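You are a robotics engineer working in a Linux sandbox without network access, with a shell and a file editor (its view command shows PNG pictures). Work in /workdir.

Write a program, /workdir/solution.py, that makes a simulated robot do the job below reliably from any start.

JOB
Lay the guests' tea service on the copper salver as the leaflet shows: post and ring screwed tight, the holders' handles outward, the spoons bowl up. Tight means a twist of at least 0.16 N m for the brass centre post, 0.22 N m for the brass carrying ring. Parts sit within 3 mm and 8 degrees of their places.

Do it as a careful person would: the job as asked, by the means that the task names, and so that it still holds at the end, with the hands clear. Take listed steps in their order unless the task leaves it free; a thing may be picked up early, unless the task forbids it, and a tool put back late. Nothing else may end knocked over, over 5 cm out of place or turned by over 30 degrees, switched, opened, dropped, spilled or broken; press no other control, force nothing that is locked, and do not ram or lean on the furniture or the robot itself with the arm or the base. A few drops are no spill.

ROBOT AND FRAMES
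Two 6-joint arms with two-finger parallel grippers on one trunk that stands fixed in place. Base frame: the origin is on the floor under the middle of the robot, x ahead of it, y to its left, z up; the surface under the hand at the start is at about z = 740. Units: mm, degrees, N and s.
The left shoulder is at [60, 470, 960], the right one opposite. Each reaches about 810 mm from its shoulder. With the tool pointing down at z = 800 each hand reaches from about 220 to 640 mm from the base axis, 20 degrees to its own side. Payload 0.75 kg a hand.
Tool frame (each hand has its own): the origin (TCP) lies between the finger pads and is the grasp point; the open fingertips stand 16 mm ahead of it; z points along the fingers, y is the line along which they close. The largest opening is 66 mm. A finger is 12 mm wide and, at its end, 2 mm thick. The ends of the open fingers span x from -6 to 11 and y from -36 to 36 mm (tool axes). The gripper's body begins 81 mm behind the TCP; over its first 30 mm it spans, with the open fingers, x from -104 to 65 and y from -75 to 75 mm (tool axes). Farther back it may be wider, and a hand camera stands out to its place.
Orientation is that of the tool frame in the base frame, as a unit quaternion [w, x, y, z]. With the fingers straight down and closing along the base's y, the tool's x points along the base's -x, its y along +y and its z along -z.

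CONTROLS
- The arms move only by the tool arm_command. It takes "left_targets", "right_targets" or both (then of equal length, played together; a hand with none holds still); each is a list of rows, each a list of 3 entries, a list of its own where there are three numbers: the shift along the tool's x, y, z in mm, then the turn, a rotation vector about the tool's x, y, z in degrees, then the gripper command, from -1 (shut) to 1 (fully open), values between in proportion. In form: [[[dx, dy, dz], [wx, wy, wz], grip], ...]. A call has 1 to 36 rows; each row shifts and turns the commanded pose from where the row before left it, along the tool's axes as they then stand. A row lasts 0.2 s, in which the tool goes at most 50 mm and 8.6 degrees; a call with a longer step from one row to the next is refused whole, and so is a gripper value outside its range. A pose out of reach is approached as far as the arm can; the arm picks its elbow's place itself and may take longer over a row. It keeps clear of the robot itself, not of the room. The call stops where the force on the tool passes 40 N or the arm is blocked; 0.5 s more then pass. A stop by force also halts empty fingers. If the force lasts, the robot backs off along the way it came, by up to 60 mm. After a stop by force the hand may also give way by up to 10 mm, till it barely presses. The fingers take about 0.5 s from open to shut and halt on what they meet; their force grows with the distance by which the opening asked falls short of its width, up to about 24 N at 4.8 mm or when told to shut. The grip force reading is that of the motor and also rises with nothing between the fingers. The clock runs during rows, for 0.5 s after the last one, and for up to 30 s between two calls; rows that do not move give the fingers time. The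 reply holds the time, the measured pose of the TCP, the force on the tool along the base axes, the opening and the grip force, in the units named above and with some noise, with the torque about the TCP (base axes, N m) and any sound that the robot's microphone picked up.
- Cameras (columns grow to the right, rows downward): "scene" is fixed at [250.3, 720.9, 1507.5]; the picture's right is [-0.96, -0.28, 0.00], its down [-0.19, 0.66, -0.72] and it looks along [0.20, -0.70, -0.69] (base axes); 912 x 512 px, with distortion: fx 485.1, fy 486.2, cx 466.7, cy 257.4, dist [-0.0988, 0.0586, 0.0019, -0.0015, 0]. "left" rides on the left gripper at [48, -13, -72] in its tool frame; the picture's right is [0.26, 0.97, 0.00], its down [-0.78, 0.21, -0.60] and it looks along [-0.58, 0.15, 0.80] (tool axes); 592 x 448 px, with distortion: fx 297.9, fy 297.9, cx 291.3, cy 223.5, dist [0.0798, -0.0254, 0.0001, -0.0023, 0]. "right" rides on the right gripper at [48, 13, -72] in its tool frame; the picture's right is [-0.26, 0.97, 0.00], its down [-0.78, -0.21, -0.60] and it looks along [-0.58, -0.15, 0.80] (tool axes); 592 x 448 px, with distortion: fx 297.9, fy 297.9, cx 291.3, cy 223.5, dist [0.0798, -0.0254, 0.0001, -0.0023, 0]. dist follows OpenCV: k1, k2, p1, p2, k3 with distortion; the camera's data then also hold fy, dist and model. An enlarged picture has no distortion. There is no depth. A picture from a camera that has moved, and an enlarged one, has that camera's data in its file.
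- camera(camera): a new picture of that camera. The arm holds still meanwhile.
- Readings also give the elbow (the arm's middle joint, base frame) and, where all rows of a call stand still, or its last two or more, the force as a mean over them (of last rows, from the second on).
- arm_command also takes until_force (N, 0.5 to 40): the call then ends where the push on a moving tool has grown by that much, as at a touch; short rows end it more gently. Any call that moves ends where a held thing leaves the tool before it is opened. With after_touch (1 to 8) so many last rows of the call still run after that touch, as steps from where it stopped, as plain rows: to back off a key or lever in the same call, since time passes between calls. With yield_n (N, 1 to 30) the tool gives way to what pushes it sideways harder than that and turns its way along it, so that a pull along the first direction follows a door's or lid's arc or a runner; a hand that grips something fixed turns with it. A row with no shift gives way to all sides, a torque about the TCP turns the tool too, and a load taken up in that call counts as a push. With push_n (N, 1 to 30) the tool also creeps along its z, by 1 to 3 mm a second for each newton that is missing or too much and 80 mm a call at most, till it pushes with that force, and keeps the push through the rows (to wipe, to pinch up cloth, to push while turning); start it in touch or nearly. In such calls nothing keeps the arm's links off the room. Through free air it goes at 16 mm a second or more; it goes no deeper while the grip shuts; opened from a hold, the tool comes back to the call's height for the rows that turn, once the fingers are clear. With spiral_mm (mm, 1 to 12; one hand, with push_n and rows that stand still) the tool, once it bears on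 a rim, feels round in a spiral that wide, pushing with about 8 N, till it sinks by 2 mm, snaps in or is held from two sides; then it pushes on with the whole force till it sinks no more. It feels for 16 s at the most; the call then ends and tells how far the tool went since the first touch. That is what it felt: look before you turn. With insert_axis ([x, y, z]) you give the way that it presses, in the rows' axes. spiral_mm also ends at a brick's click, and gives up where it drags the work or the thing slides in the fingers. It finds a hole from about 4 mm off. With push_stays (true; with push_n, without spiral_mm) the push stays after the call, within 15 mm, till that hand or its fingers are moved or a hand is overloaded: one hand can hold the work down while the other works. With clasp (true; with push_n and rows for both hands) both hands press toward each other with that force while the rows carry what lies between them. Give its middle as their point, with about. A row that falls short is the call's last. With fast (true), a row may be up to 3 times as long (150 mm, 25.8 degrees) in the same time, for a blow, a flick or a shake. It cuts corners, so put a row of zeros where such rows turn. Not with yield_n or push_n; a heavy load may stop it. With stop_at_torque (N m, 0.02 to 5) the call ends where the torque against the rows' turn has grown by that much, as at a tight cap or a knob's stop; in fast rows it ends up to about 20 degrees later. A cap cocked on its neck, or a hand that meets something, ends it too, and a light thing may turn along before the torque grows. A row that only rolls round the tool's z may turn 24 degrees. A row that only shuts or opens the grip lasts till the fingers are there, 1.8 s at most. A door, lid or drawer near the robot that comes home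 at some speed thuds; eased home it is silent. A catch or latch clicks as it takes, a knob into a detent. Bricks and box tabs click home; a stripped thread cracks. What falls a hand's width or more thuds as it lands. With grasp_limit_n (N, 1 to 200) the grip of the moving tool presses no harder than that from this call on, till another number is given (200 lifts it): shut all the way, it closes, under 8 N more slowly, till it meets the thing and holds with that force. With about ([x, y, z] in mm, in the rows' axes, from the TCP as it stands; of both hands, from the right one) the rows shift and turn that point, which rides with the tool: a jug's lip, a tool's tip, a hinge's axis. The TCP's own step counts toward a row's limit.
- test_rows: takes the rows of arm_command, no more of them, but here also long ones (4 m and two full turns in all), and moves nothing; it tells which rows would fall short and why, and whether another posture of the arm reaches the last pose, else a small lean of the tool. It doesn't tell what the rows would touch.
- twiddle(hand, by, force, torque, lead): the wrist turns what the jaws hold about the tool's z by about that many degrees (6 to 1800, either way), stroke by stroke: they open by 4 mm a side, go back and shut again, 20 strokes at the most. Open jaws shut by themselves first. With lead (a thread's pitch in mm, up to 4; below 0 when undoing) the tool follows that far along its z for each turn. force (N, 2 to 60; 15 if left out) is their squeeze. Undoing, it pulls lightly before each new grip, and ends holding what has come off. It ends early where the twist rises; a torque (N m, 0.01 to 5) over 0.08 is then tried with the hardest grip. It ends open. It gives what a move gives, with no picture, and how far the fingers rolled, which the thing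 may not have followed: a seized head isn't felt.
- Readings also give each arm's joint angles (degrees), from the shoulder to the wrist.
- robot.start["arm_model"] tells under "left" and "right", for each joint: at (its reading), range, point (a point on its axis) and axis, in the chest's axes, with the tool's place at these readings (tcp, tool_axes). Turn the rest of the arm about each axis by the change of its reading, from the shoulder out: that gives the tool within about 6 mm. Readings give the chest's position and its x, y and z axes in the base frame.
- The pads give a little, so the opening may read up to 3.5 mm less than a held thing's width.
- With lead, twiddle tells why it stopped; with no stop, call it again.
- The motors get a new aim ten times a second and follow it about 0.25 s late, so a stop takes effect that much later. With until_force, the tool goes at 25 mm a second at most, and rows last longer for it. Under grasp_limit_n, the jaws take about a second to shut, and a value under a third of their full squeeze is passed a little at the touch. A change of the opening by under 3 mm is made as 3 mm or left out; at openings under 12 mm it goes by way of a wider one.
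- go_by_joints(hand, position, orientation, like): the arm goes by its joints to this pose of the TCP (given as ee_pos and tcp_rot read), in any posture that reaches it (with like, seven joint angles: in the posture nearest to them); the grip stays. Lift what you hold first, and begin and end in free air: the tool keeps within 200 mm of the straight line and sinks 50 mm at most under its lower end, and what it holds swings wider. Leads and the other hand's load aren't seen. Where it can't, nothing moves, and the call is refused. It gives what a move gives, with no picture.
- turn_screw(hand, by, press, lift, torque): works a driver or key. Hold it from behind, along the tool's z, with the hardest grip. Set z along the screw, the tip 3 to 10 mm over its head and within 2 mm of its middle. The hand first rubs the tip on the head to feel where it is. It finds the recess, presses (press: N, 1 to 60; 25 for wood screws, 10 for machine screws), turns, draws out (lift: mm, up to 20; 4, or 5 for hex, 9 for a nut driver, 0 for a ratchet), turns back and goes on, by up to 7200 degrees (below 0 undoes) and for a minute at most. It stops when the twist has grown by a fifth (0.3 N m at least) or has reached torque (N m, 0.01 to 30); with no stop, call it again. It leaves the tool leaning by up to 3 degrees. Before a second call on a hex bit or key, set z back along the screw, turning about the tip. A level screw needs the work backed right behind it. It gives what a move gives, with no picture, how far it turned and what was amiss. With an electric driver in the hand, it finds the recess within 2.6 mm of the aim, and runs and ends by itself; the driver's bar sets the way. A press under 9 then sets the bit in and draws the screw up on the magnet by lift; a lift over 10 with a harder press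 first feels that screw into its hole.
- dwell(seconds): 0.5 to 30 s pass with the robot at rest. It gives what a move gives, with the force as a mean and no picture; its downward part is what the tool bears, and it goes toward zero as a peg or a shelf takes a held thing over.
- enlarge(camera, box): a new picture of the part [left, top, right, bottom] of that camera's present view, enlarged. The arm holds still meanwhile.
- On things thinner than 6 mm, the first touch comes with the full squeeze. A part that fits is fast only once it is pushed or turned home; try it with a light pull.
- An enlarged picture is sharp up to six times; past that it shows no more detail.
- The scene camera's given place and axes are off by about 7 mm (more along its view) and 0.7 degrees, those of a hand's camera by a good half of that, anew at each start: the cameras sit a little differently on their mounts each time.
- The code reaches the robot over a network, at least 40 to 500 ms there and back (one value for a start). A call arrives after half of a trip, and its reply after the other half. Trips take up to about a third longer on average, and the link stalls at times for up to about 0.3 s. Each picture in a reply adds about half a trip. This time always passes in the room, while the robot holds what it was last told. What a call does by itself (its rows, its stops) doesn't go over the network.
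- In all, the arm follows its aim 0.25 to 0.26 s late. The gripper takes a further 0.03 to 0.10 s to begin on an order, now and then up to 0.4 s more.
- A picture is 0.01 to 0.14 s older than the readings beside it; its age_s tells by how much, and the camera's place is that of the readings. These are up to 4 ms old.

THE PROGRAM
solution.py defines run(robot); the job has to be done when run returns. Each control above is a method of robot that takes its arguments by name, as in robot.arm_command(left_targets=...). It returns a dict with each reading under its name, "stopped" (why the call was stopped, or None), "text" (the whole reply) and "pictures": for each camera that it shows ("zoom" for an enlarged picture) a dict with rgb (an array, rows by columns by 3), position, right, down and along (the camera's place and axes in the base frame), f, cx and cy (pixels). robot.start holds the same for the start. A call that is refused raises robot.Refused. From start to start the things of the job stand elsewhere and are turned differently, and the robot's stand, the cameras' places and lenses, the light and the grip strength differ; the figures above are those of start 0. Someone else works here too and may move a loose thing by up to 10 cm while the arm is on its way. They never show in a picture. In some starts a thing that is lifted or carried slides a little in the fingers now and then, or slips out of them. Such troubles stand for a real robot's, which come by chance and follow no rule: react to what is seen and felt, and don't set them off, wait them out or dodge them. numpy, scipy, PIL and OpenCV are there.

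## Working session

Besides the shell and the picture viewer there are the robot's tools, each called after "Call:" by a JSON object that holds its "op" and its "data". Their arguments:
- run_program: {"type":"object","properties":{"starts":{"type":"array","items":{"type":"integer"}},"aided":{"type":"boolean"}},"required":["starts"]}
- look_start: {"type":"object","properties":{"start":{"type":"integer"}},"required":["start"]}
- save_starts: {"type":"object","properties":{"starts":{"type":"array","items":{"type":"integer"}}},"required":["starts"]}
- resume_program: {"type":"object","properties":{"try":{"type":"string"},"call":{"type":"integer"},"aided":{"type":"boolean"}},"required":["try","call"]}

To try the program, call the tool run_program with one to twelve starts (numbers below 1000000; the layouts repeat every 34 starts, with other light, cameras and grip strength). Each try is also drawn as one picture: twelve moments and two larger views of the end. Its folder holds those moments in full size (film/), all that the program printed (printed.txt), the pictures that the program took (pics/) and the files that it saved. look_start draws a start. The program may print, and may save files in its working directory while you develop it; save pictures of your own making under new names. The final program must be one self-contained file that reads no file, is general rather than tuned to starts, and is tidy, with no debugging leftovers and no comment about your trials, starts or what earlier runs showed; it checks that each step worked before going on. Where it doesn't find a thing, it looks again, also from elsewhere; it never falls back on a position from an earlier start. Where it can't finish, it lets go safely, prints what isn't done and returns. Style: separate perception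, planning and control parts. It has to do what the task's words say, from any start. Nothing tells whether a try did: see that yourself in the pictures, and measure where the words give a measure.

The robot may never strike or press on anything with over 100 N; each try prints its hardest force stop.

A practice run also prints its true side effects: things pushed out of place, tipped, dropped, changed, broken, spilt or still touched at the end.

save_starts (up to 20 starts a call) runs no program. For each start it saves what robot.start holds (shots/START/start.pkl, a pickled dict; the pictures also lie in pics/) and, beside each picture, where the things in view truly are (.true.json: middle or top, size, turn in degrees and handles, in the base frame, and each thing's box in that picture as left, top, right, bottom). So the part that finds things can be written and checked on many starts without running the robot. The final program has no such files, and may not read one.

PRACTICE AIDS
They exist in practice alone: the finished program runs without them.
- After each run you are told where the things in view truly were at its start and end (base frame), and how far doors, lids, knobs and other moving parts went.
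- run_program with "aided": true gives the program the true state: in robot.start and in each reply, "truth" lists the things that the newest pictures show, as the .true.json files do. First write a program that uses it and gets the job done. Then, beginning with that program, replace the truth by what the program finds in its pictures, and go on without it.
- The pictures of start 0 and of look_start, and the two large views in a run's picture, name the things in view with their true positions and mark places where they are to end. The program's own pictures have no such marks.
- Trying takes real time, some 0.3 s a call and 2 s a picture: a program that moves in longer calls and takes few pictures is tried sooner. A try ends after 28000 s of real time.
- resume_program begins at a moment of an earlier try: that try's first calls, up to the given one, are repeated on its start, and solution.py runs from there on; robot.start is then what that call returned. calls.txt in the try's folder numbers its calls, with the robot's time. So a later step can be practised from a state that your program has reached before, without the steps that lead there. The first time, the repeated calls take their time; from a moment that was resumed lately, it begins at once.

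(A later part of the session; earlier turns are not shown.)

```bash
cd /workdir; sed -n 1,360p src/c_perception.py
```

```text
# ======================================================================================================================
# Perception
# ======================================================================================================================

RANDOM = np.random.default_rng(0)
DIRECTIONS = 8          # edge directions that the response maps tell apart
TEMPLATE_SIZE = 64
TOLL = 15               # the response that clutter gives by chance, which mustn't add up over many views


class View:
    """One undistorted picture of a hand's camera. `mount` and `camera` are filled in by the calibration.

    `beside` tells of the other hand, where that is in the picture: its name, its tool's pose and its opening.
    """

    def __init__(self, hand, picture, joints, opening):
        self.hand, self.joints, self.opening = hand, joints, opening
        self.focal, self.centre = float(picture["f"]), np.array([picture["cx"], picture["cy"]], np.float32)
        self.size = np.array(picture["rgb"].shape[1::-1])
        image = cv2.GaussianBlur(picture["rgb"].astype(np.float32), (0, 0), 0.6)
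        red, green, blue = cv2.split(image)
        total = red + green + blue + 40
        self.features = cv2.merge([np.sqrt(total / 3 - 5) * 0.094, (blue - red) / total * 1.5, (green - red) / total * 2.5])
        self.mount = self.camera = self.maps = self.salver_due = self.beside = None

    @property
    def tool(self):
        return self.camera @ inverse(self.mount)

    def project(self, points):
        return self.focal * points[..., :2] / np.maximum(points[..., 2:], 1) + self.centre

    def sees(self, points):
        """Whether points of the camera's frame are in the picture and not behind a finger or the other hand."""
        pixels = self.project(points)
        seen = (points[:, 2] > 20) & np.all((pixels > 5) & (pixels < self.size - 6), 1)
        seen[seen] = ~fingers_hide(carry(self.mount, points[seen]), self.mount[:3, 3], self.opening, 0.9)
        if self.beside:
            hand, tool, opening = self.beside
            back = inverse(tool) @ self.camera
            behind, eye = carry(back, points[seen]), back[:3, 3]
            seen[seen] = ~(fingers_hide(behind, eye, opening, 2) | GRIPPER_BODY[hand].hides(behind, eye, 4))
        return seen

    def visible_edges(self, shape, pose, others=(), pixels_apart=4.0):
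        """The edge samples in view of a shape at a pose in the camera's frame, behind others (shape, pose)."""
        eye = inverse(pose)[:3, 3]
        return self.shown(shape.edges(eye, pixels_apart * norm(eye - shape.centre) / self.focal), pose, others)

    def shown(self, samples, pose, others):
        samples = samples[self.sees(carry(pose, samples[:, :3]))]
        for other, other_pose in others:
            back = inverse(other_pose)
            samples = samples[~other.hides(carry(back @ pose, samples[:, :3]), back[:3, 3])]
        return samples

    def nearest_edges(self, pixels, along, spread):
        """For each pixel, how far across its direction the most likely edge lies, and how clear that edge is."""
        across = np.column_stack([along[:, 1], -along[:, 0]])
        reach = np.ceil(2.5 * spread) + 2
        offsets = np.arange(-reach, reach + 0.1, 0.5)
        taps = (pixels[:, None, None] + offsets[:, None, None] * across[:, None, None]
                + np.array([-1.5, 0, 1.5])[:, None] * along[:, None, None]).reshape(len(pixels), -1, 2)
        profile = cv2.remap(self.features, taps.astype(np.float32), None, cv2.INTER_LINEAR,
                            borderMode=cv2.BORDER_REPLICATE).reshape(len(pixels), -1, 3, 3).mean(2)
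        slope, offsets = norm(profile[:, 2:] - profile[:, :-2]), offsets[2:-2]
        before, here, after = slope[:, :-2], slope[:, 1:-1], slope[:, 2:]
        merit = ((here >= after) & (here > before)) * here / (here + 0.06) * np.exp(-0.5 * (offsets / spread) ** 2)
        best = np.arange(len(pixels)), merit.argmax(1)
        before, here, after = before[best], here[best], after[best]
        distance = offsets[best[1]] + 0.25 * (before - after) / np.minimum(before - 2 * here + after, -1e-9)
        found = merit[best] > 0
        return np.where(found, distance, 0), found * here ** 2 / (here ** 2 + 0.04 ** 2)

    def misfit(self, samples, pose, spread):
        """Each sample's distance to its edge in the picture, the edge's clarity and the distance's rate of change."""
        points, tangents = carry(pose, samples[:, :3]), samples[:, 3:6] @ pose[:3, :3].T
        slant = points[:, :2] / points[:, 2:]
        along = unit(tangents[:, :2] - slant * tangents[:, 2:])
        distance, clarity = self.nearest_edges(self.project(points), along, spread)
        rate = np.column_stack([along[:, 1], -along[:, 0], along[:, 0] * slant[:, 1] - along[:, 1] * slant[:, 0]])
        rate = (rate * self.focal / points[:, 2:]) @ pose[:3, :3]
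        return distance, clarity, np.hstack([rate, np.cross(samples[:, :3], rate)])

    def response_maps(self):
        """For each direction, by how many per cent an edge near each pixel beats chance; zero on the fingers."""
        if self.maps is None:
            gx, gy = (cv2.Sobel(self.features, cv2.CV_32F, dx, 1 - dx) / 8 for dx in (1, 0))
            xx, yy, xy = (cv2.GaussianBlur(product.sum(2), (0, 0), 0.9) for product in (gx * gx, gy * gy, gx * gy))
            power, angle = np.hypot(xx - yy, 2 * xy), np.arctan2(2 * xy, xx - yy)
            strength = power / (power + 0.015 ** 2) * power / (xx + yy + 1e-9)
            maps = np.array([cv2.GaussianBlur(cv2.dilate(strength * np.maximum(-np.cos(angle - double), 0) ** 2,
                                                         np.ones((3, 3))), (0, 0), 1.3) for double in circle(DIRECTIONS)])
            maps -= 0.15 + 0.6 * cv2.blur(maps.mean(0), (15, 15))
            columns, rows = np.meshgrid(*(np.linspace(0, size - 1, size // 6) for size in self.size))
            rays = np.column_stack([(np.column_stack([columns.ravel(), rows.ravel()]) - self.centre) / self.focal,
                                    np.ones(rows.size)])
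            clear = self.sees(300 * rays).reshape(rows.shape) if self.mount is not None else np.ones(rows.shape)
            self.maps = (100 * maps * (cv2.resize(clear.astype(np.float32), tuple(self.size.tolist())) > 0.9)).astype(np.int8)
            self.maps[:, [0, -1]] = self.maps[:, :, [0, -1]] = 0
        return self.maps

    def discount(self, shape, pose):
        """Takes the edges of a known shape at a pose out of the response maps."""
        pose, known = inverse(self.camera) @ pose, np.zeros(self.size[::-1], np.uint8)
        if self.sees(carry(pose, shape.rims[::9, :3])).any():
            columns, rows = self.project(carry(pose, self.visible_edges(shape, pose, (), 1.5)[:, :3])).round().astype(int).T
            known[rows, columns] = 1
            known = cv2.dilate(known, np.ones((5, 5), np.uint8)) > 0
            self.response_maps()[:, known] = np.minimum(self.response_maps()[:, known], TOLL)

    def response(self, samples, poses, toll=0):
        """The mean response of edge samples (one set, or a set for each pose) at poses in the camera's frame.

        Each sample that is in view pays a `toll`.
        """
        samples, poses = samples.astype(np.float32, copy=False), poses.astype(np.float32)
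        points = poses[:, :3, :3] @ np.swapaxes(samples[..., :3], -1, -2) + poses[:, :3, 3:]
        tangents = poses[:, :3, :3] @ np.swapaxes(samples[..., 3:6], -1, -2)
        depth = np.maximum(points[:, 2], 1)
        x, y = points[:, 0] / depth, points[:, 1] / depth
        angle = np.arctan2(tangents[:, 1] - y * tangents[:, 2], tangents[:, 0] - x * tangents[:, 2])
        width, height = self.size.tolist()
        index = ((angle * (DIRECTIONS / np.pi) + (DIRECTIONS + 0.5)).astype(np.int32) % DIRECTIONS * height
                 + np.clip(y * self.focal + (self.centre[1] + 0.5), 0, height - 1).astype(np.int32)) * width
        index += np.clip(x * self.focal + (self.centre[0] + 0.5), 0, width - 1).astype(np.int32)
        responses = self.response_maps().ravel()[index]
        return np.sum((responses - np.int8(toll) * (responses != 0)) * samples[..., 6], 1) / (100 * samples[..., 6].sum(-1))


def fit(edges_at, poses_of, start, mean, information, spreads):
    """Gauss-Newton on the distances between modelled and pictured edges, with a normal prior on the parameters.

    poses_of(parameters) lists poses in a camera's frame; edges_at(poses) lists the view and the edge samples of each.
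    Returns the parameters, their information matrix, and for each pose the weights of matched and of visible samples.
    """
    state, nudges = start.copy(), np.vstack([np.zeros(len(start)), 1e-5 * np.eye(len(start))])
    for spread in spreads:
        terms = edges_at(poses_of(state))
        for _ in range(2):
            total, pull, matches = information.copy(), information @ (mean - state), []
            for (view, samples), poses in zip(terms, poses_of(state + nudges)):
                if len(samples) < 4:
                    matches.append((0.0, 0.0))
                    continue
                distance, clarity, rate = view.misfit(samples, poses[0], spread)
                weight = samples[:, 6] * clarity / (1 + (distance / (0.8 * spread)) ** 2) ** 2
                weight *= min(1, 130 / (weight.sum() + 1e-9)) / spread ** 2
                rate = rate @ to_step(inverse(poses[0]) @ poses[1:]).T / 1e-5
                total += rate.T @ (rate * weight[:, None])
                pull += rate.T @ (weight * distance)
                matches.append((samples[:, 6] @ (clarity * (np.abs(distance) < 1)), samples[:, 6].sum()))
            state = state + np.linalg.solve(total, pull)
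    return state, total, np.array(matches)


def support(matches):
    """The share of the visible edge samples that lie on edges of the pictures; low where few are visible."""
    matched, visible = np.reshape(matches, (-1, 2)).sum(0)
    return matched / (visible + 4)


def explore(score, mean, spread, count, keep):
    """A random search about the mean, which then narrows; returns the best few parameter sets."""
    trials = mean + np.vstack([np.zeros(len(mean)), RANDOM.normal(size=(count, len(mean))) @ spread.T])
    best = trials[np.argsort(-np.concatenate([score(part) for part in np.array_split(trials, count // 5000 + 1)]))[:16]]
    for scale in (0.3, 0.15, 0.07, 0.03):
        trials = best[:, None] + scale * RANDOM.normal(size=(len(best), 40, len(mean))) @ spread.T
        trials[:, 0] = best
        scores = score(trials.reshape(-1, len(mean))).reshape(len(best), -1)
        best = trials[np.arange(len(best)), scores.argmax(1)]
    return best[np.argsort(-scores.max(1))[:keep]]


def carry_samples(pose, samples, weight):
    return np.column_stack([carry(pose, samples[:, :3]), samples[:, 3:6] @ pose[:3, :3].T, weight * samples[:, 6]])


def thinned(samples, count):
    return samples[np.linspace(0, len(samples) - 1, count).astype(int)]


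class Calibration:
    """A Kalman filter over both arms' joint offsets, give and camera mounts, and the places of mat and salver."""

    ARM = {"left": 0, "right": 16}
    ARM_SPREAD = np.r_[np.array([1.5, 1, 1.5, 3, 1.5, 3.5]) * DEG, np.array([0.15, 0.3, 0.7, 0.7]) * DEG,
                       4, 4, 4, np.full(3, 0.5 * DEG)]
    VIEW_SPREAD = np.r_[0.7, 0.7, 0.7, np.full(3, 0.13 * DEG)]      # what is left unexplained in a single view
    RIDER_WEIGHT = 0.4          # of the edges of a thing on the salver, whose place there is less sure

    def __init__(self):
        self.state = np.r_[np.zeros(32), 460, 120, 0, 0, 0, 0]
        self.covariance = np.diag(np.r_[self.ARM_SPREAD, self.ARM_SPREAD, 70, 80, 3 * DEG, 0.5, 0.5, 0.3 * DEG] ** 2)

    def joint_errors(self, hand, joints, state=None):
        """By how much the true joint angles exceed the readings."""
        own = (self.state if state is None else state)[..., self.ARM[hand]:]
        errors = own[..., :6] + 0 * joints
        errors[..., 1:5] += own[..., 6:10] * weight_torques(hand, joints)[..., 1:5]
        return errors

    def mount(self, hand, state=None):
        return CAMERA_MOUNT[hand] @ to_pose((self.state if state is None else state)[..., self.ARM[hand]:][..., 10:16])

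    def mat(self, state=None):
        state = self.state if state is None else state
        return shift(state[..., 32], state[..., 33], MAT_Z) @ turn(Z, state[..., 34])

    def salver(self, state=None):
        state = self.state if state is None else state
        return self.mat(state) @ shift(state[..., 35], state[..., 36]) @ turn(Z, state[..., 37])

    def camera(self, view, state):
        tool = tool_pose(view.hand, view.joints + self.joint_errors(view.hand, view.joints, state))
        return tool @ self.mount(view.hand, state) @ to_pose(state[..., 38:])

    def loosened(self, distance):
        """The covariance once the salver may have been pushed by about that distance."""
        return self.covariance + np.diag(np.r_[np.zeros(35), distance, distance, min(distance / 150, 9 * DEG)] ** 2)

    def loosen_salver(self, distance):
        self.covariance = self.loosened(distance)

    def loosen_mat(self, distance):
        self.covariance[32:35, 32:35] += np.diag([distance, distance, distance / 400]) ** 2

    def push_salver(self, motion):
        self.state[35:37] += (motion @ self.mat()[:3, :3])[:2]
        self.loosen_salver(norm(motion) / 4)

    def fit_mount(self, view):
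        """Finds where the camera sits on the hand, from the outline of the open, empty fingers."""
        outline = thinned(fingers_shape(view.opening).rims[:, [0, 1, 2, 3, 4, 5, 13]], 130)

        def poses_of(state):
            return [inverse(self.mount(view.hand, state))]

        start, = explore(lambda states: view.response(outline, poses_of(states)[0]), self.state,
                         1.2 * np.linalg.cholesky(self.covariance), 4000, 1)
        state, information, matches = fit(lambda poses: [(view, outline)], poses_of, start, self.state,
                                          np.linalg.inv(self.covariance), (3, 2, 1, 1))
        view.maps = None
        if support(matches) > 0.6:
            self.state, self.covariance = state, np.linalg.inv(information)
        return support(matches) > 0.6

    def locate(self, view, things, held=None):
        """Finds the view's camera from the mat, the salver and what sits on it, and learns from it.

        Returns whether they were seen. If the salver is a poor fit, it is also looked for farther off.
        """
        view.mount, view.camera = self.mount(view.hand), self.camera(view, np.r_[self.state, np.zeros(6)])

        def poses_of(state):
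            back = inverse(self.camera(view, state))
            return [back @ self.salver(state), back @ self.mat(state)]

        def edges_at(poses):
            bodies = [(SALVER, poses[0])] + [(thing.kind.shape, poses[0] @ inverse(self.salver()) @ thing.pose)
                                             for thing in things if thing.place is not None]
            riding = len(bodies)
            bodies += [(thing.kind.shape, poses[1] @ inverse(self.mat()) @ thing.pose) for thing in things if thing.place is None]
            bodies += [(held[0].shape, inverse(view.mount) @ held[1])] if held else []
            samples = [carry_samples(inverse(poses[0]) @ pose, view.visible_edges(shape, pose, bodies[:i] + bodies[i + 1:], 7),
                                     self.RIDER_WEIGHT if i else 1) for i, (shape, pose) in enumerate(bodies[:riding])]
            return [(view, np.vstack(samples)), (view, view.visible_edges(MAT, poses[1], bodies, 7))]

        state, information, matches = self.fit_view(view, poses_of, edges_at, 0)
        view.salver_due = matches[0, 1]
        for pushed in (8, 25, 55):
            if view.salver_due > 60 and support(matches[0]) < 0.5:
                other = self.fit_view(view, poses_of, edges_at, pushed)
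                if support(other[2][0]) > max(support(matches[0]) + 0.08, 0.48) and other[2][0, 0] > 12 * pushed ** 0.5:
                    state, information, matches = other
        if support(matches) < 0.42 or matches[:, 0].sum() < 10 or matches[0, 1] > 60 and support(matches[0]) < 0.4:
            return False
        self.state, self.covariance = state[:38], np.linalg.inv(information)[:38, :38]
        view.mount, view.camera = self.mount(view.hand), self.camera(view, state)
        return True

    def fit_view(self, view, poses_of, edges_at, pushed):
        """Fits the state to a view, with a search first where the doubt calls for one. Returns what `fit` does."""
        mean = np.r_[self.state, np.zeros(6)]
        covariance = np.diag(np.r_[np.zeros(38), self.VIEW_SPREAD ** 2])
        covariance[:38, :38] = self.loosened(pushed)
        spread, expected = np.linalg.cholesky(covariance), [samples for _, samples in edges_at(poses_of(mean))]
        salver_doubt, doubt = (norm(view.project(carry(guesses @ inverse(pose), 200 * UP)).std(0)) for guesses, pose
                               in zip(poses_of(mean + RANDOM.normal(size=(60, 44)) @ spread.T), poses_of(mean)))
        widest, starts, spreads = max(doubt, salver_doubt * (len(expected[0]) > 20)), [mean], (3, 1.7, 1)
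        if widest > 4.5:
            outlines = [thinned(samples if len(samples) > 20 and doubt < 25 else shape.edges(inverse(pose)[:3, 3], 4), 70)
                        for samples, shape, pose in zip(expected, (SALVER, MAT), poses_of(mean))]
            starts += list(explore(lambda states: sum(map(view.response, outlines, poses_of(states))), mean, 1.2 * spread,
                                   int(np.clip(10 * widest ** 2, 2000, 40000)), 2))
            spreads = (4, 3, 2, 1.4, 1)
        state, information, matches = max((fit(edges_at, poses_of, start, mean, np.linalg.inv(covariance), spreads)
                                           for start in starts), key=lambda result: result[2][:, 0].sum() * support(result[2]))
        matches[:, 0] *= doubt < 6 or matches[:, 0].sum() > 100
        return state, information, matches


class Thing:
    """A part that has been found. `place` numbers where on the salver it sits, once it does."""

    def __init__(self, kind, pose):
        self.kind, self.pose, self.place, self.tight = kind, pose, None, False

    @property
    def middle(self):
        return carry(self.pose, self.kind.shape.centre)


class World:
    """What is known of the table, and the views that show it as it now is. A thing in a hand isn't among its things."""

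    def __init__(self):
        self.calibration, self.things, self.views = Calibration(), [], []

    def locate(self, view, held=None):
        """Finds the view's camera. What was measured against the mat or the salver follows their better estimates."""
        mat, salver = self.calibration.mat(), self.calibration.salver()
        seen = self.calibration.locate(view, self.things, held)
        with_mat, with_salver = self.calibration.mat() @ inverse(mat), self.calibration.salver() @ inverse(salver)
        for thing in self.things:
            thing.pose = (with_mat if thing.place is None else with_salver) @ thing.pose
        for earlier in self.views:
            earlier.camera = with_mat @ earlier.camera
        return seen

    def of_kind(self, kind):
        return [thing for thing in self.things if thing.kind is kind]

    def others(self, thing):
        return [other for other in self.things if other is not thing]

    def missing(self):
        return [kind for kind in KINDS if len(self.of_kind(kind)) < kind.count]

    def at_place(self, kind, place):
        return next((thing for thing in self.of_kind(kind) if thing.place == place), None)

    def sockets(self):
        """The poses of the salver's tubes and of the stands."""
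        return np.vstack([self.calibration.salver() @ TUBES, self.calibration.mat() @ STANDS])

    def empty_sockets(self):
        return [pose for pose in self.sockets() if all(norm(spoon.pose[:2, 3] - pose[:2, 3]) > 12 or tilt_of(spoon.pose) > 20 * DEG
                                                       for spoon in self.of_kind(SPOON))]

    def place_of(self, thing, slack=1.0):
        """The number of the place on the salver that the thing's pose fits, or None; `slack` scales the tolerances.

        A thing on the stud, on the pin or in a tube is guided by that, so it only has to be about there.
        """
        kind = thing.kind
        slack *= 1 if kind in (HOLDER, GLASS, LID) else 2
```

```bash
cd /workdir; sed -n 360,700p src/c_perception.py
```

```text
        slack *= 1 if kind in (HOLDER, GLASS, LID) else 2
        waist, rise = (20 if kind is SPOON else kind.height / 2) * UP, THREAD_DEPTH * (kind in TIGHT and not thing.tight)
        for place, pose in enumerate(self.calibration.salver() @ LAYOUT[kind]):
            local = inverse(pose) @ thing.pose
            x, y, z = carry(local, waist) - waist
            angle = np.hypot(tilt_of(local), yaw_of(local) * (kind is HOLDER))
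            if np.hypot(x, y) < 2.4 * slack and -4 * slack < z < 3.2 * slack + rise and angle < 6.5 * DEG * slack:
                return place
        return None

    def beyond_mat(self, points):
        """How far points lie outside the mat along its x and y; negative inside."""
        local = carry(inverse(self.calibration.mat()), points)[..., :2]
        return np.maximum(MAT_EXTENT[0] - local, local - MAT_EXTENT[1])

    def level(self, points):
        """The height of the table, the mat or the salver's floor under the points."""
        on_salver = norm(points[..., :2] - self.calibration.salver()[:2, 3]) < SALVER_RADIUS
        return np.where(self.beyond_mat(points).max(-1) < 0, MAT_Z + SALVER_FLOOR * on_salver, TABLE_Z)

    def bodies(self, without=None):
        """The shapes and poses of all that is known, but for one thing."""
        return ([(other.kind.shape, other.pose) for other in self.others(without)]
                + [(SALVER, self.calibration.salver()), (MAT, self.calibration.mat())])

    def occluders(self, view, thing=None):
        return [(shape, inverse(view.camera) @ pose) for shape, pose in self.bodies(thing)]


def fit_thing(world, views, kind, pose, spread, thing=None, search=0, frame=None):
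    """Fits a thing's pose to the views. `spread` is the doubt about its shift and turn in a frame, or about its middle.

    With `search`, so many random poses are tried first. Returns the pose and the matches.
    """
    frame = shift(*carry(pose, kind.shape.centre)) if frame is None else frame
    backs, others = [inverse(view.camera) for view in views], [world.occluders(view, thing) for view in views]

    def moved(state):
        return frame @ to_pose(state) @ (inverse(frame) @ pose)

    def poses_of(state):
        return [back @ moved(state) for back in backs]

    def edges_at(poses):
        return [(view, view.visible_edges(kind.shape, seen, hiding)) for view, seen, hiding in zip(views, poses, others)]

    zero, spread = np.zeros(6), np.array(spread, float)
    starts = [zero]
    if search:
        outlines = [thinned(kind.shape.edges(inverse(seen)[:3, 3], 2), TEMPLATE_SIZE) for seen in poses_of(zero)]
        starts += list(explore(lambda states: sum(map(View.response, views, outlines, poses_of(states))), zero,
                               np.diag(spread), search, 2))
    state, _, matches = max((fit(edges_at, poses_of, start, zero, np.diag(spread ** -2), (3, 2, 1.3, 1))
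                             for start in starts),
                            key=lambda result: support(result[2]) - 0.004 * np.sum((result[0] / spread) ** 2))
    return moved(state), matches


def templates(kind, eyes):
    """Sets of edge samples of the kind for viewpoints in its own frame, from a table by direction."""
    towards = unit(eyes - kind.shape.centre)
    keys = (np.round(np.arccos(np.clip(towards[:, 2], -1, 1)) / (10 * DEG)).astype(int) * 24
            + np.round(np.arctan2(towards[:, 1], towards[:, 0]) / (15 * DEG)).astype(int) % 24)
    present, index = np.unique(keys, return_inverse=True)
    for key in set(present.tolist()) - set(kind.templates):
        eye = carry(turn(Z, key % 24 * 15 * DEG) @ turn(Y, key // 24 * 10 * DEG), 300 * UP) + kind.shape.centre
        samples = kind.shape.edges(eye, EDGE_SPACING)
        share = np.cumsum(samples[:, 6]) / samples[:, 6].sum()
        kind.templates[key] = samples[np.searchsorted(share, (np.arange(TEMPLATE_SIZE) + 0.5) / TEMPLATE_SIZE)]
        kind.templates[key][:, 6] = 1
    return np.array([kind.templates[key] for key in present.tolist()], np.float32), index


def evidence(views, kind, poses, stride=1):
    """How well the views bear out the kind at each of the poses, from every stride-th sample of its templates."""
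    total, middles = np.zeros(len(poses)), carry(poses, kind.shape.centre)
    for view in views:
        back = inverse(view.camera)
        ahead = carry(back, middles)
        pixels = view.project(ahead)
        chosen = np.flatnonzero((ahead[:, 2] > 40) & (norm(ahead) < 480) & np.all((pixels > 0) & (pixels < view.size), 1))
        for part in np.array_split(chosen, len(chosen) // 8000 + 1) if len(chosen) else ():
            eyes = np.einsum("nji,nj->ni", poses[part, :3, :3], view.camera[:3, 3] - poses[part, :3, 3])
            table, index = templates(kind, eyes)
            total[part] += view.response(table[:, ::stride][index], back @ poses[part], TOLL) * np.minimum(1, 300 / norm(ahead[part]))
    return total


def rest_turns(kind, lean):
    """The orientations in which a thing of the kind may rest with that lean."""
    if lean % 180 == 0:
        return turn(Z, circle(12)[:6] if kind.period == np.pi else np.zeros(1)) @ turn(X, lean * DEG)
    spins = (np.pi / 2 + np.array([-0.9, 0.9]) * np.pi / 2) if kind is HOLDER else np.zeros(1)
    heading, spin = grid(circle(30), spins)
    return turn(Z, heading) @ turn(X, lean * DEG) @ turn(Z, spin)


def stood(kind, turns, spots, levels):
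    """Poses with the given orientations, their middles over the spots and their lowest points at the levels."""
    middle, lowest = carry(turns, kind.shape.centre), carry(turns, kind.hull)[..., 2].min(-1)
    return shift(spots[:, 0, None] - middle[:, 0], spots[:, 1, None] - middle[:, 1], levels[:, None] - lowest) @ turns


def rest_poses(world, kind, lean, spots):
    """The poses in which a loose thing may rest over the spots, also propped on the mat's edge."""
    turns = rest_turns(kind, lean)
    poses = [stood(kind, turns, spots, world.level(spots))]
    beyond, mat = world.beyond_mat(spots), world.calibration.mat()
    outward = np.sign(carry(inverse(mat), spots)[:, :2])
    for axis, side, prop in itertools.product((X, Y), (-1, 1), (12 * DEG, 24 * DEG)):
        near = spots[(np.abs(beyond[:, axis] - 12) < 22) & (beyond[:, 1 - axis] < 15) & (outward[:, axis] == side)]
        tipped = turned_about(np.zeros(3), np.cross(UP, mat[:3, axis] * side) * prop) @ turns
        poses.append(stood(kind, tipped, near, np.full(len(near), TABLE_Z)))
    return np.concatenate([group.reshape(-1, 4, 4) for group in poses])


def settled(world, kind, pose):
    """The pose set exactly into a rest on flat ground if it is close to one, else None."""
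    lean = min(kind.rests, key=lambda rest: abs(rest * DEG - tilt_of(pose))) * DEG
    middle = carry(pose, kind.shape.centre)
    rest = turned_about(middle, unit(np.cross(UP, pose[:3, 2])) * (lean - tilt_of(pose))) @ pose
    if kind.period == np.pi and np.sin(lean) > 0.5:
        rest = rest @ turn(Z, -np.arctan(rest[2, 0] / rest[2, 1]))
    points = carry(rest, kind.hull)
    gaps = points[:, 2] - world.level(points)
    flat = np.ptp(world.level(np.vstack([points[gaps < gaps.min() + 0.5].mean(0), middle]))) == 0
    return shift(z=-gaps.min()) @ rest if flat and abs(lean - tilt_of(pose)) < 5 * DEG and -9 < gaps.min() < 4 else None


LOOSE_SPREAD = (4, 4, 3, 6 * DEG, 6 * DEG, 12 * DEG)
RESTING_SPREAD = (4, 4, 0.4, 0.4 * DEG, 0.4 * DEG, 12 * DEG)
FOUND, FOUND_THIN = 0.5, 0.42       # the least support with which a thing counts as seen, and a spoon


def handle_found(world, views, pose, thing=None):
    """The pose of an upright holder, turned to where the views show its handle.

    That of a known holder stays about where it was, unless a view plainly shows that it isn't there.
    """
    spins = wrap(circle(72))
    responses = np.array([view.response(HANDLE_EDGES, inverse(view.camera) @ pose @ turn(Z, spins)) for view in views])
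    if thing:
        near = np.abs(spins) < 21 * DEG
        plain = [len(view.shown(HANDLE_EDGES, inverse(view.camera) @ pose, world.occluders(view, thing))) > 0.7 * len(HANDLE_EDGES)
                 for view in views]
        if not any(plain):
            return pose
        responses = responses[plain]
        if responses[:, near].max() > 0.25:
            responses[:, ~near] = -1
    return pose @ turn(Z, spins[responses.sum(0).argmax()])


def refine(world, views, kind, pose, thing=None):
    """Fits a loose thing near the pose, as resting flat if the views allow it. Returns the pose and its matches."""
    merits = {view: view.sees(carry(inverse(view.camera) @ pose, kind.skin[::10])).mean()
              * (1 - norm(view.camera[:3, 3] - pose[:3, 3]) / 600) for view in views}
    views = sorted((view for view in views if merits[view] > max(0.08, 0.5 * max(merits.values()))), key=merits.get)[-3:]
    if not views:
        return pose, np.zeros((1, 2))
    if kind is HOLDER and tilt_of(pose) < 40 * DEG and not thing:
        pose = handle_found(world, views, pose)
    pose, matches = fit_thing(world, views, kind, pose, LOOSE_SPREAD, thing, 300)
    rest = settled(world, kind, pose)
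    if rest is not None:
        rest = handle_found(world, views, rest, thing) if kind is HOLDER and tilt_of(rest) < DEG else rest
        sunk, (rest, rest_matches) = rest[2, 3] > pose[2, 3] + 2, fit_thing(world, views, kind, rest, RESTING_SPREAD, thing)
        if support(rest_matches) > support(matches) - (0.15 if sunk else 0.06):
            return rest, rest_matches
    return pose, matches


def overlaps(kind, pose, thing):
    """Whether a thing of the kind at the pose would take up another one's room."""
    inner = kind.shape.centre + 0.7 * (kind.skin[::4] - kind.shape.centre)
    points = carry(inverse(thing.pose) @ pose, inner)
    return np.mean(np.all(points @ thing.kind.faces[:, :3].T + thing.kind.faces[:, 3] < 0, 1)) > 0.12


def busy_spots(world, views, low, high, step=4.0):
    """The spots of a region of the mat's frame that no view shows to be bare and that some view shows at all."""
    x, y = grid(np.arange(low[0], high[0], step), np.arange(low[1], high[1], step))
    spots = carry(world.calibration.mat(), np.column_stack([x, y, np.full(len(x), 8.0)]))
    bare, shown = np.zeros(len(spots), bool), np.zeros(len(spots), bool)
    for view in views:
        maps, ahead = view.response_maps(), carry(inverse(view.camera), spots)
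        to_edge = cv2.distanceTransform(((maps.max(0) < 30) & maps.any(0)).astype(np.uint8), cv2.DIST_L2, 3)
        column, row = np.clip(view.project(ahead), 0, view.size - 1).astype(int).T
        seen = maps[:, row, column].any(0) & (ahead[:, 2] > 40) & (norm(ahead) < 480)
        bare |= seen & (to_edge[row, column] * ahead[:, 2] / view.focal > 30)
        shown |= seen
    return spots[shown & ~bare]


def distinctness(world, views, kind, pose):
    """How well the edges of a thing at the pose stand out from clutter; nothing for a glass without its blue band."""
    responses, weights, tints = [0.0], [1.0], [[-1.0]]
    for view in views:
        seen = inverse(view.camera) @ pose
        samples = view.visible_edges(kind.shape, seen, world.occluders(view), 2)
        if norm(seen[:3, 3]) < 450 and len(samples) > 20:
            band = carry(seen, GLASS_BAND)
            columns, rows = view.project(band[view.sees(band)]).round().astype(int).T
            responses, weights = responses + [view.response(samples, seen[None])[0]], weights + [samples[:, 6].sum()]
            tints.append(view.features[rows, columns, 1])
    return np.average(responses, weights=weights) * (kind is not GLASS or np.percentile(np.concatenate(tints), 85) > 0.03)


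def detect(world, views, kind, lean, spots):
    """Adds to the world the things of the kind with that lean which the views show, while some are missing."""
    for thing in world.things:
        if thing.place is None and thing.kind is not SPOON:
            spots = spots[norm(spots[:, :2] - thing.middle[:2]) > 0.75 * thing.kind.hull[:, 1].max() + 4]
    if not len(spots) or len(world.of_kind(kind)) >= kind.count:
        return
    poses = rest_poses(world, kind, lean, spots)
    poses = poses[np.argsort(-evidence(views, kind, poses, 6))[:max(3000, len(poses) // 40)]]
    scores = evidence(views, kind, poses)
    candidates = []
    for _ in range(kind.count - len(world.of_kind(kind)) + 4):
        if not len(poses) or scores.max() < 0.03:
            break
        pose = poses[scores.argmax()]
        apart = norm(carry(poses, kind.shape.centre) - carry(pose, kind.shape.centre)) > 14
        poses, scores = poses[apart], scores[apart]
        pose, matches = refine(world, views, kind, pose)
        if support(matches) > 0.9 * FOUND and matches[:, 0].sum() > 25:
            candidates.append((support(matches) + distinctness(world, views, kind, pose), pose))
    for merit, pose in sorted(candidates, key=lambda candidate: -candidate[0]):
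        if (merit > 0.88 and len(world.of_kind(kind)) < kind.count
                and not any(overlaps(kind, pose, thing) for thing in world.things)):
            world.things.append(Thing(kind, pose))
            for view in views:
                view.discount(kind.shape, pose)


def fit_spoon(world, views, pose, thing=None):
    """Fits a spoon that stands in a stand or a tube near the pose, however it leans. Returns the pose and its matches."""
    socket = min(world.sockets(), key=lambda socket: norm(socket[:2, 3] - pose[:2, 3]))
    if norm(socket[:2, 3] - pose[:2, 3]) > 12:
        return pose, np.zeros((1, 2))
    fits = []
    for spins in [[yaw_of(pose)]] * bool(thing) + [circle(24)[:12]]:
        lean, heading, spin = grid(np.array([0, 4 * DEG]), circle(6), spins)
        poses = shift(*socket[:3, 3]) @ turn(Z, heading) @ turn(X, lean) @ turn(Z, spin - heading)
        fits.append(fit_thing(world, views, SPOON, poses[evidence(views, SPOON, poses).argmax()],
                              (0.8, 0.8, 0.5, 2.5 * DEG, 2.5 * DEG, 10 * DEG), thing, 300, shift(*socket[:3, 3] + 20 * UP)))
    return fits[-1] if support(fits[-1][1]) > support(fits[0][1]) + 0.1 else fits[0]


def fit_seated(world, views, kind, pose, thing=None):
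    """Fits a thing that stands near the pose, in or on another one. Returns its pose and the matches."""
    if kind is SPOON:
        return fit_spoon(world, views, pose, thing)
    if kind is HOLDER:
        pose = handle_found(world, views, pose, thing)
    elif kind.period and not thing:
        spun = pose @ turn(Z, circle(72)[:36])
        pose = spun[evidence(views, kind, spun).argmax()]
    return fit_thing(world, views, kind, pose, (2, 2, 3, 3 * DEG, 3 * DEG, 6 * DEG), thing, 300)


def measure(world, views, thing):
    """Corrects the pose of a known thing from the views. Returns whether they show it there."""
    if thing.place is not None or thing.kind is SPOON and tilt_of(thing.pose) < 20 * DEG:
        pose, matches = fit_seated(world, views, thing.kind, thing.pose, thing)
    else:
        pose, matches = refine(world, views, thing.kind, thing.pose, thing)
    seen = support(matches) > (FOUND_THIN if thing.kind is SPOON else FOUND)
    if seen:
        thing.pose = pose
    return seen


def vanished(world, view):
    """The known things of which the view should show a good part, and that aren't there."""
    gone = []
    for thing in world.things:
        pose = inverse(view.camera) @ thing.pose
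        if norm(pose[:3, 3]) < 330 and view.sees(carry(pose, thing.kind.skin[::10])).mean() > 0.6:
            samples = view.visible_edges(thing.kind.shape, pose, world.occluders(view, thing))
            if samples[:, 6].sum() > 60:
                distance, clarity, _ = view.misfit(samples, pose, 2.0)
                if samples[:, 6] @ (clarity * (np.abs(distance) < 2)) < FOUND * samples[:, 6].sum():
                    fitted = fit_thing(world, [view], thing.kind, thing.pose, LOOSE_SPREAD, thing, 300)
                    gone += [thing] * int(support(fitted[1]) < 0.7 * FOUND)
    return gone


USUAL_RESTS = ((HOLDER, 0), (DISH, 0), (LID, 0), (GLASS, 0), (POST, 0), (RING, 0), (RING, 99), (GLASS, 86))


def recognise(world, low, high, anyhow):
    """Adds the missing things that the world's views show in a region of the mat's frame.

    With `anyhow`, they may also be on the salver, or lie in a way that only a fall brings about.
    """
    salver = world.calibration.salver()
    seats = [(SPOON, socket) for socket in world.empty_sockets() if anyhow or norm((socket - salver)[:2, 3]) > SALVER_RADIUS]
    seats += [(kind, pose) for kind in KINDS[:-1] if anyhow
              for place, pose in enumerate(salver @ LAYOUT[kind]) if not world.at_place(kind, place)]
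    for kind, seat in seats:
        if kind in world.missing():
            pose, matches = fit_seated(world, world.views, kind, seat)
            if support(matches) > (FOUND if anyhow else FOUND_THIN):
                world.things.append(Thing(kind, pose))
                world.things[-1].place = world.place_of(world.things[-1])
    spots = busy_spots(world, world.views, low, high)
    for view, (shape, pose) in itertools.product(world.views, world.bodies()):
        view.discount(shape, pose)
    x, y, _ = carry(inverse(world.calibration.mat()), spots).T
    pictured = (x > LEAFLET_FOOT - 8) & (y > LEAFLET_SPAN[0]) & (y < LEAFLET_SPAN[1] - 75)
    spots = spots[~pictured & (anyhow | (norm(spots[:, :2] - salver[:2, 3]) > SALVER_RADIUS + 8))]
    unusual = tuple((kind, lean) for kind in KINDS for lean in kind.rests if (kind, lean) not in USUAL_RESTS + ((SPOON, 0),))
    for kind, lean in USUAL_RESTS + unusual * anyhow:
        detect(world, world.views, kind, lean, spots)


HELD_SPREAD = (2.5, 0.8, 2, 3 * DEG, 5 * DEG, 5 * DEG)
EDGE_ON_SPREAD = (0.2, 0.8, 0.2, 3 * DEG, 0.1 * DEG, 2 * DEG)       # a hand's own camera can't tell how a spoon swings


def fit_held(world, views, kind, in_hand):
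    """The pose in the tool's frame of a thing between the fingers, near the given one; None if it isn't seen there.

    The first of the views is that of the hand itself.
    """
    tool, opening = views[0].tool, views[0].opening
    spread = np.array(EDGE_ON_SPREAD if kind is SPOON and len(views) == 1 else HELD_SPREAD)
    for looseness, search in ((1, 300), (2.2, 3000), (5, 10000)):
        pose, matches = fit_thing(world, views, kind, tool @ in_hand, looseness * spread, search=search, frame=tool)
        width, middle = pinch(carry(inverse(tool) @ pose, kind.fine_skin), opening + 8)
        if min(support(matches), support(matches[-1])) > 0.42 + 0.03 * looseness and abs(width - opening) < 5 and abs(middle) < 3:
            return inverse(tool) @ pose
    return None
```

```bash
cd /workdir; sed -n 1,300p src/f_job.py
```

```text
# ======================================================================================================================
# The job
# ======================================================================================================================

SEARCH_AREA = np.array([[-200.0, -445.0], [262.0, 485.0]])      # in the mat's frame
SNUG = 0.13                 # N m; a thing that turns freely reads less than this, with the wrist's friction
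MOST_STROKES = 24           # twice what a thread takes
PRESS = 2.5                 # how far the aim passes a thing's seat as it is set down
COLUMN_TOP = 935.0          # of the post with the ring on it
MOST_TRIES = 10             # for each place


def alike(one, other, distance, angle):
    step = to_step(inverse(one) @ other)
    return norm(step[:3]) < distance and norm(step[3:]) < angle


def tight_enough(torques, wanted):
    """Whether the torques read so far make sure of the wanted one: the last three by far, or several as the fingers slip."""
    last = np.sort(torques[-7:])
    return np.mean(torques[-3:]) > wanted + 0.11 or last[0] > SNUG and last[-3:].mean() > wanted + 0.07


def pointing_down(hand, x, y, z):
    return joints_for(hand, shift(x, y, z) @ turn(Y, np.pi))


class Job:
    """One arm works at a time, while the idle one waits aside or is out `watching`.

    `held` is the thing in the working hand and `grasp` the way it is held, or is about to be. `traces` are the spots
    where things were lost that haven't been looked for yet, and `astray` tells that the salver has been lost.
    """

    def __init__(self, robot):
        self.world = World()
        self.arms = {hand: Arm(robot, hand, self.world.calibration) for hand in SIDE}
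        self.arm, self.held, self.grasp = self.arms["right"], None, None
        self.traces, self.penalties, self.astray, self.watching = [], {}, False, False

    @property
    def in_hand(self):
        return inverse(self.grasp.pose)

    @property
    def idle(self):
        return next(arm for arm in self.arms.values() if arm is not self.arm)

    # Moving

    def unseen(self):
        """The height up to which there may be things that haven't been found."""
        missing = [kind for kind in KINDS if len(self.world.of_kind(kind)) + bool(self.held and self.held.kind is kind) < kind.count]
        return max([MAT_Z + kind.height for kind in missing] + [COLUMN_TOP * self.astray])

    def reach(self, tool):
        return joints_for(self.arm.hand, within_reach(self.arm.hand, tool)[0])

    def go(self, joints, arm=None):
        """Takes an arm over everything to the joint angles; unless another is given, the working one with its load."""
        arm, clutter, load = arm or self.arm, Clutter(self.world), np.zeros((0, 3))
        if arm is self.idle:
            clutter.keep_off(self.arm.hand, self.arm.joints, 110)
        elif self.watching:
            self.park(self.idle)
        if arm is self.arm and self.held:
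            load = carry(self.in_hand, self.held.kind.skin)
        legs = plan_route(clutter, arm.hand, arm.joints, joints, max(arm.gap, arm.opening), load,
                          max(CARRY_HEIGHT, self.unseen() + 15))
        if legs is None:
            raise Setback(f"the {arm.hand} arm finds no free way")
        arm.trim, self.watching = np.eye(4), arm is self.idle
        for leg, speed in zip(legs, (BRISK, BRISK, STEADY)):
            if np.ptp(leg, axis=0).max() > 0.3 * DEG:
                arm.follow(leg, speed)

    def park(self, arm):
        self.go(pointing_down(arm.hand, 300, 600 * SIDE[arm.hand], 1060), arm)
        self.watching = False

    def use(self, hand):
        if self.arm is not self.arms[hand]:
            self.park(self.arm)
            self.arm = self.arms[hand]

    # Looking

    def look(self):
        """A view from where the hand stands, which also tells where the hand and the salver truly are."""
        view = self.arm.picture()
        if not self.world.locate(view, self.held and (self.held.kind, self.in_hand)) and view.salver_due > 100:
            self.astray = True
            raise Setback("the salver isn't where it was")
        self.arm.agree_with(view)
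        return view

    def overview(self):
        """Looks for the salver from high up."""
        x, y = self.world.calibration.salver()[:2, 3] + RANDOM.normal(size=2) * 20
        self.go(pointing_down(self.arm.hand, max(x - 220, 250), y + 60 * SIDE[self.arm.hand] - 30, 1050))
        self.world.calibration.loosen_mat(15)
        self.astray = False
        self.look()

    def find_salver(self):
        """Calibrates each hand's camera on its fingers, and its arm on the salver."""
        for hand, lanes in (("left", (170, 280, 60, 220)), ("right", (-60, 30, -150, -10))):
            self.use(hand)
            mounted, views = False, 0
            for i, lane in enumerate(2 * lanes):
                self.go(pointing_down(hand, 260 + 50 * (i // 4), lane, 1010))
                view = self.arm.picture()
                mounted = mounted or self.world.calibration.fit_mount(view)
                if mounted and self.world.locate(view):
                    self.world.views.append(view)
                    views += 1
                if views == 2:
                    break
            else:
                raise Setback("the salver isn't to be seen")
            self.scan(*SEARCH_AREA, 1.4, [hand])

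    def scan(self, low, high, looks, hands=None):
        """Takes views of a region of the mat's frame, till they show each spot about so many times."""
        x, y = grid(*np.linspace(low, high, 32).T)
        for hand in hands or sorted(SIDE, key=lambda hand: hand != self.arm.hand):
            for _ in range(8):
                spots = carry(self.world.calibration.mat(), np.column_stack([x, y, 0 * x]))
                needs = np.clip(looks + 0 * x - sum(coverage(view.hand, view.camera, spots) for view in self.world.views), 0, 1)
                needs *= (spots[:, 1] * SIDE[hand] > 30 * SIDE[hand] - 20) * (spots[:, 0] > 180)
                needs *= np.where(self.world.beyond_mat(spots).max(1) < 30, 1, 0.5)
                if needs.sum() < 0.03 * len(spots):
                    break
                joints, gain = plan_look(Clutter(self.world, unseen=self.unseen()), hand, self.arms[hand].joints, spots, needs,
                                         self.world.views)
                if gain < 0.015 * len(spots):
                    break
                self.use(hand)
                self.arm.opening = FULL_OPENING
                self.go(joints)
                self.world.views.append(self.look())

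    def search(self):
        """Looks for what is missing: about the spots where it was lost, then everywhere, more and more closely."""
        spots = [carry(inverse(self.world.calibration.mat()), trace)[:2] for trace in self.traces]
        stages = [(spot - reach, spot + reach, looks, True) for reach, looks in ((80, 1.4), (150, 2.2)) for spot in spots]
        stages += [(*SEARCH_AREA, looks, bool(spots) or looks > 3) for looks in (1.4, 2.6, 3.8)]
        for low, high, looks, anyhow in stages:
            if self.world.missing():
                self.scan(low, high, looks)
                recognise(self.world, low, high, anyhow)
        self.traces = []

    def lose(self, things):
        """Strikes off things that aren't where they were thought to be."""
        for thing in things:
            self.world.things.remove(thing)
            self.traces.append(thing.middle)
        if things:
            self.world.views.clear()
            raise Setback(f"the {things[0].kind.name} isn't where it was")

    def sight(self, thing):
        """Looks at a thing from where the hand stands, corrects its pose, and checks its neighbours."""
        view = self.look()
        views = [view] + (self.watch() if self.watching else [])
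        self.lose(vanished(self.world, view) if measure(self.world, views, thing) else [thing])

    def watch(self):
        """The idle hand's views of the held spoon: one if it finds a place to look from, else none."""
        arm, idle = self.arm, self.idle
        if not self.watching:
            clutter = Clutter(self.world, unseen=self.unseen()).keep_off(arm.hand, arm.joints, 160)
            joints = plan_watch(self.world, clutter, idle.hand, idle.joints, arm.tool @ self.in_hand)
            if joints is None:
                return []
            self.go(joints, idle)
        view = idle.picture()
        view.beside = arm.hand, arm.tool, arm.gap
        return [view] if self.world.locate(view) else []

    def measure_held(self, closely):
        """Looks how the thing sits in the hand. A close look at a spoon, which its own camera sees edge on, takes both."""
        kind = self.held.kind
        views = self.watch() if closely and kind is SPOON and self.arm.gap > 1 else []
        in_hand = fit_held(self.world, [self.look()] + views, kind, self.in_hand) if self.arm.gap > 1 else None
        if in_hand is not None:
            self.grasp = self.grasp.shifted_to(inverse(in_hand))
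        elif not max(self.grasp.width - 5, 1) < self.arm.gap < self.grasp.width + 2:
            raise Setback(f"the {kind.name} isn't between the fingers")

    # Handling

    def grip_for(self, plan, near=None):
        """Chooses the grasp for a plan, and returns the tool's pose for it."""
        penalty = self.penalties.get((plan.thing, plan.hand), 0)
        grip = plan_grip(self.world, plan, penalty, near)
        if grip is None:
            raise Setback(f"there is no grip on the {plan.thing.kind.name}")
        plan.grasp = grasps_of(plan.thing.kind)[grip[0]]
        return grip[1]

    def approach(self, plan):
        """Brings the open fingers to just before the plan's thing, looking at it on the way; returns the tool's goal."""
        self.use(plan.hand)
        arm, thing = self.arm, plan.thing
        tool = self.grip_for(plan)
        for _ in range(3):
            arm.opening = max(plan.grasp.opening, 40)
            self.go(self.reach(tool @ shift(z=-plan.grasp.back)))
            self.sight(thing)
            tool = self.grip_for(plan, tool)
            if alike(arm.tool, tool @ shift(z=-plan.grasp.back), 14, 14 * DEG):
                break
        else:
            raise Setback(f"the hand doesn't come to rest before the {thing.kind.name}")
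        self.grasp, arm.opening = plan.grasp, plan.grasp.opening
        arm.slide(tool @ shift(z=8 - self.grasp.back))
        arm.slide(tool @ shift(z=-self.grasp.depth - 4))
        level = self.grasp.pose[2, 3] * UP
        before = carry(thing.pose, level)
        self.sight(thing)
        tool = shift(*carry(thing.pose, level) - before) @ tool
        arm.settle(tool @ shift(z=-self.grasp.depth - 4), tolerances=(1, 4, 1.5))
        return tool

    def close_on(self, thing, tool):
        """Takes hold of the thing with the tool at a pose."""
        arm = self.arm
        arm.slide(tool, SLOW)
        arm.settle(tool)
        arm.set_opening(0, thing.kind.mass)
        miss = inverse(tool) @ arm.tool
        miss[1, 3] = 0
        self.held, self.grasp = thing, self.grasp.shifted_to(self.grasp.pose @ miss)
        self.world.things.remove(thing)
        self.world.views.clear()
        if not max(self.grasp.width - 5.5, 1) < arm.gap < self.grasp.width + 3:
            self.let_go()
            raise Setback(f"the fingers didn't close on the {thing.kind.name}")

    def lift(self, depth):
        """Lifts the held thing out of a place of that depth; in steps, as a lagging shoulder would drag it sideways."""
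        arm, start = self.arm, self.arm.tool
        for rise in np.linspace(0, depth + HOVER, max(int(depth / 13), 0) + 2)[1:]:
            arm.slide(shift(z=rise) @ start, point=self.in_hand[:3, 3])
            if arm.tool[2, 3] < start[2, 3] + rise - 9:
                raise Setback(f"the {self.held.kind.name} doesn't come up")

    def bring(self, places):
        """Carries the held thing to hover over the first of the places that it can go in; returns that and the pose."""
        arm, tool = self.arm, None
        for _ in range(6):
            arrived = tool is not None
            self.measure_held(arrived)
            release = plan_release(Clutter(self.world), arm.hand, self.grasp, places(), tool)
            if release is None:
                raise Setback(f"there is no way to put the {self.held.kind.name} down")
            place, pose = release
            tool, foot = pose @ self.grasp.pose, self.in_hand[:3, 3]
            hover = within_reach(arm.hand, shift(z=place.depth + HOVER) @ tool, foot)[0]
            if arrived and alike(arm.tool, hover, 7, 4 * DEG):
                return place, pose
            if alike(arm.tool, hover, 18, 15 * DEG):
                arm.slide(hover, point=foot)
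            else:
                self.go(self.reach(hover))
        raise Setback(f"the {self.held.kind.name} doesn't come to rest over its place")

    def lower(self, place, pose):
        """Lowers the held thing into its place, step by step. Returns by how much it stays too high."""
        arm, foot, tool = self.arm, self.in_hand[:3, 3], pose @ self.grasp.pose

        def height():
            return carry(arm.tool, foot)[2] - pose[2, 3]

        entry = shift(z=max(place.depth - 1, 0)) @ tool
        poised = arm.way_along(entry[None], foot)[0]
        poised[1] -= 8 / lever_of(arm.hand, poised)
        arm.follow(poised, SLOW)
        goal = max(place.depth - 6, -PRESS)
        arm.dip(entry, foot, max(place.depth - 1, 0) - goal)
        stalls = 0
        while stalls < 2 and (goal > -PRESS or height() > 1.5):
            stalls = stalls + 1 if height() > goal + 3.5 else 0
            goal = max(goal if stalls else height() - 10, -PRESS)
            arm.slide(shift(z=goal) @ tool, SLOW, foot, 2 * DEG, pressing=True)
        return height()

    def beside_socket(self, place):
        """Whether the held thing is a spoon that has gone down beside its socket rather than into it."""
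        if self.held.kind is not SPOON or not place.depth:
            return False
        self.measure_held(True)
        return norm((carry(self.arm.tool @ self.in_hand, place.depth * UP) - place.pose[:3, 3])[:2]) > 6.5

    def put(self, places):
        """Sets the held thing into the first of the places that it can go in, feeling about if it catches on the rim."""
```

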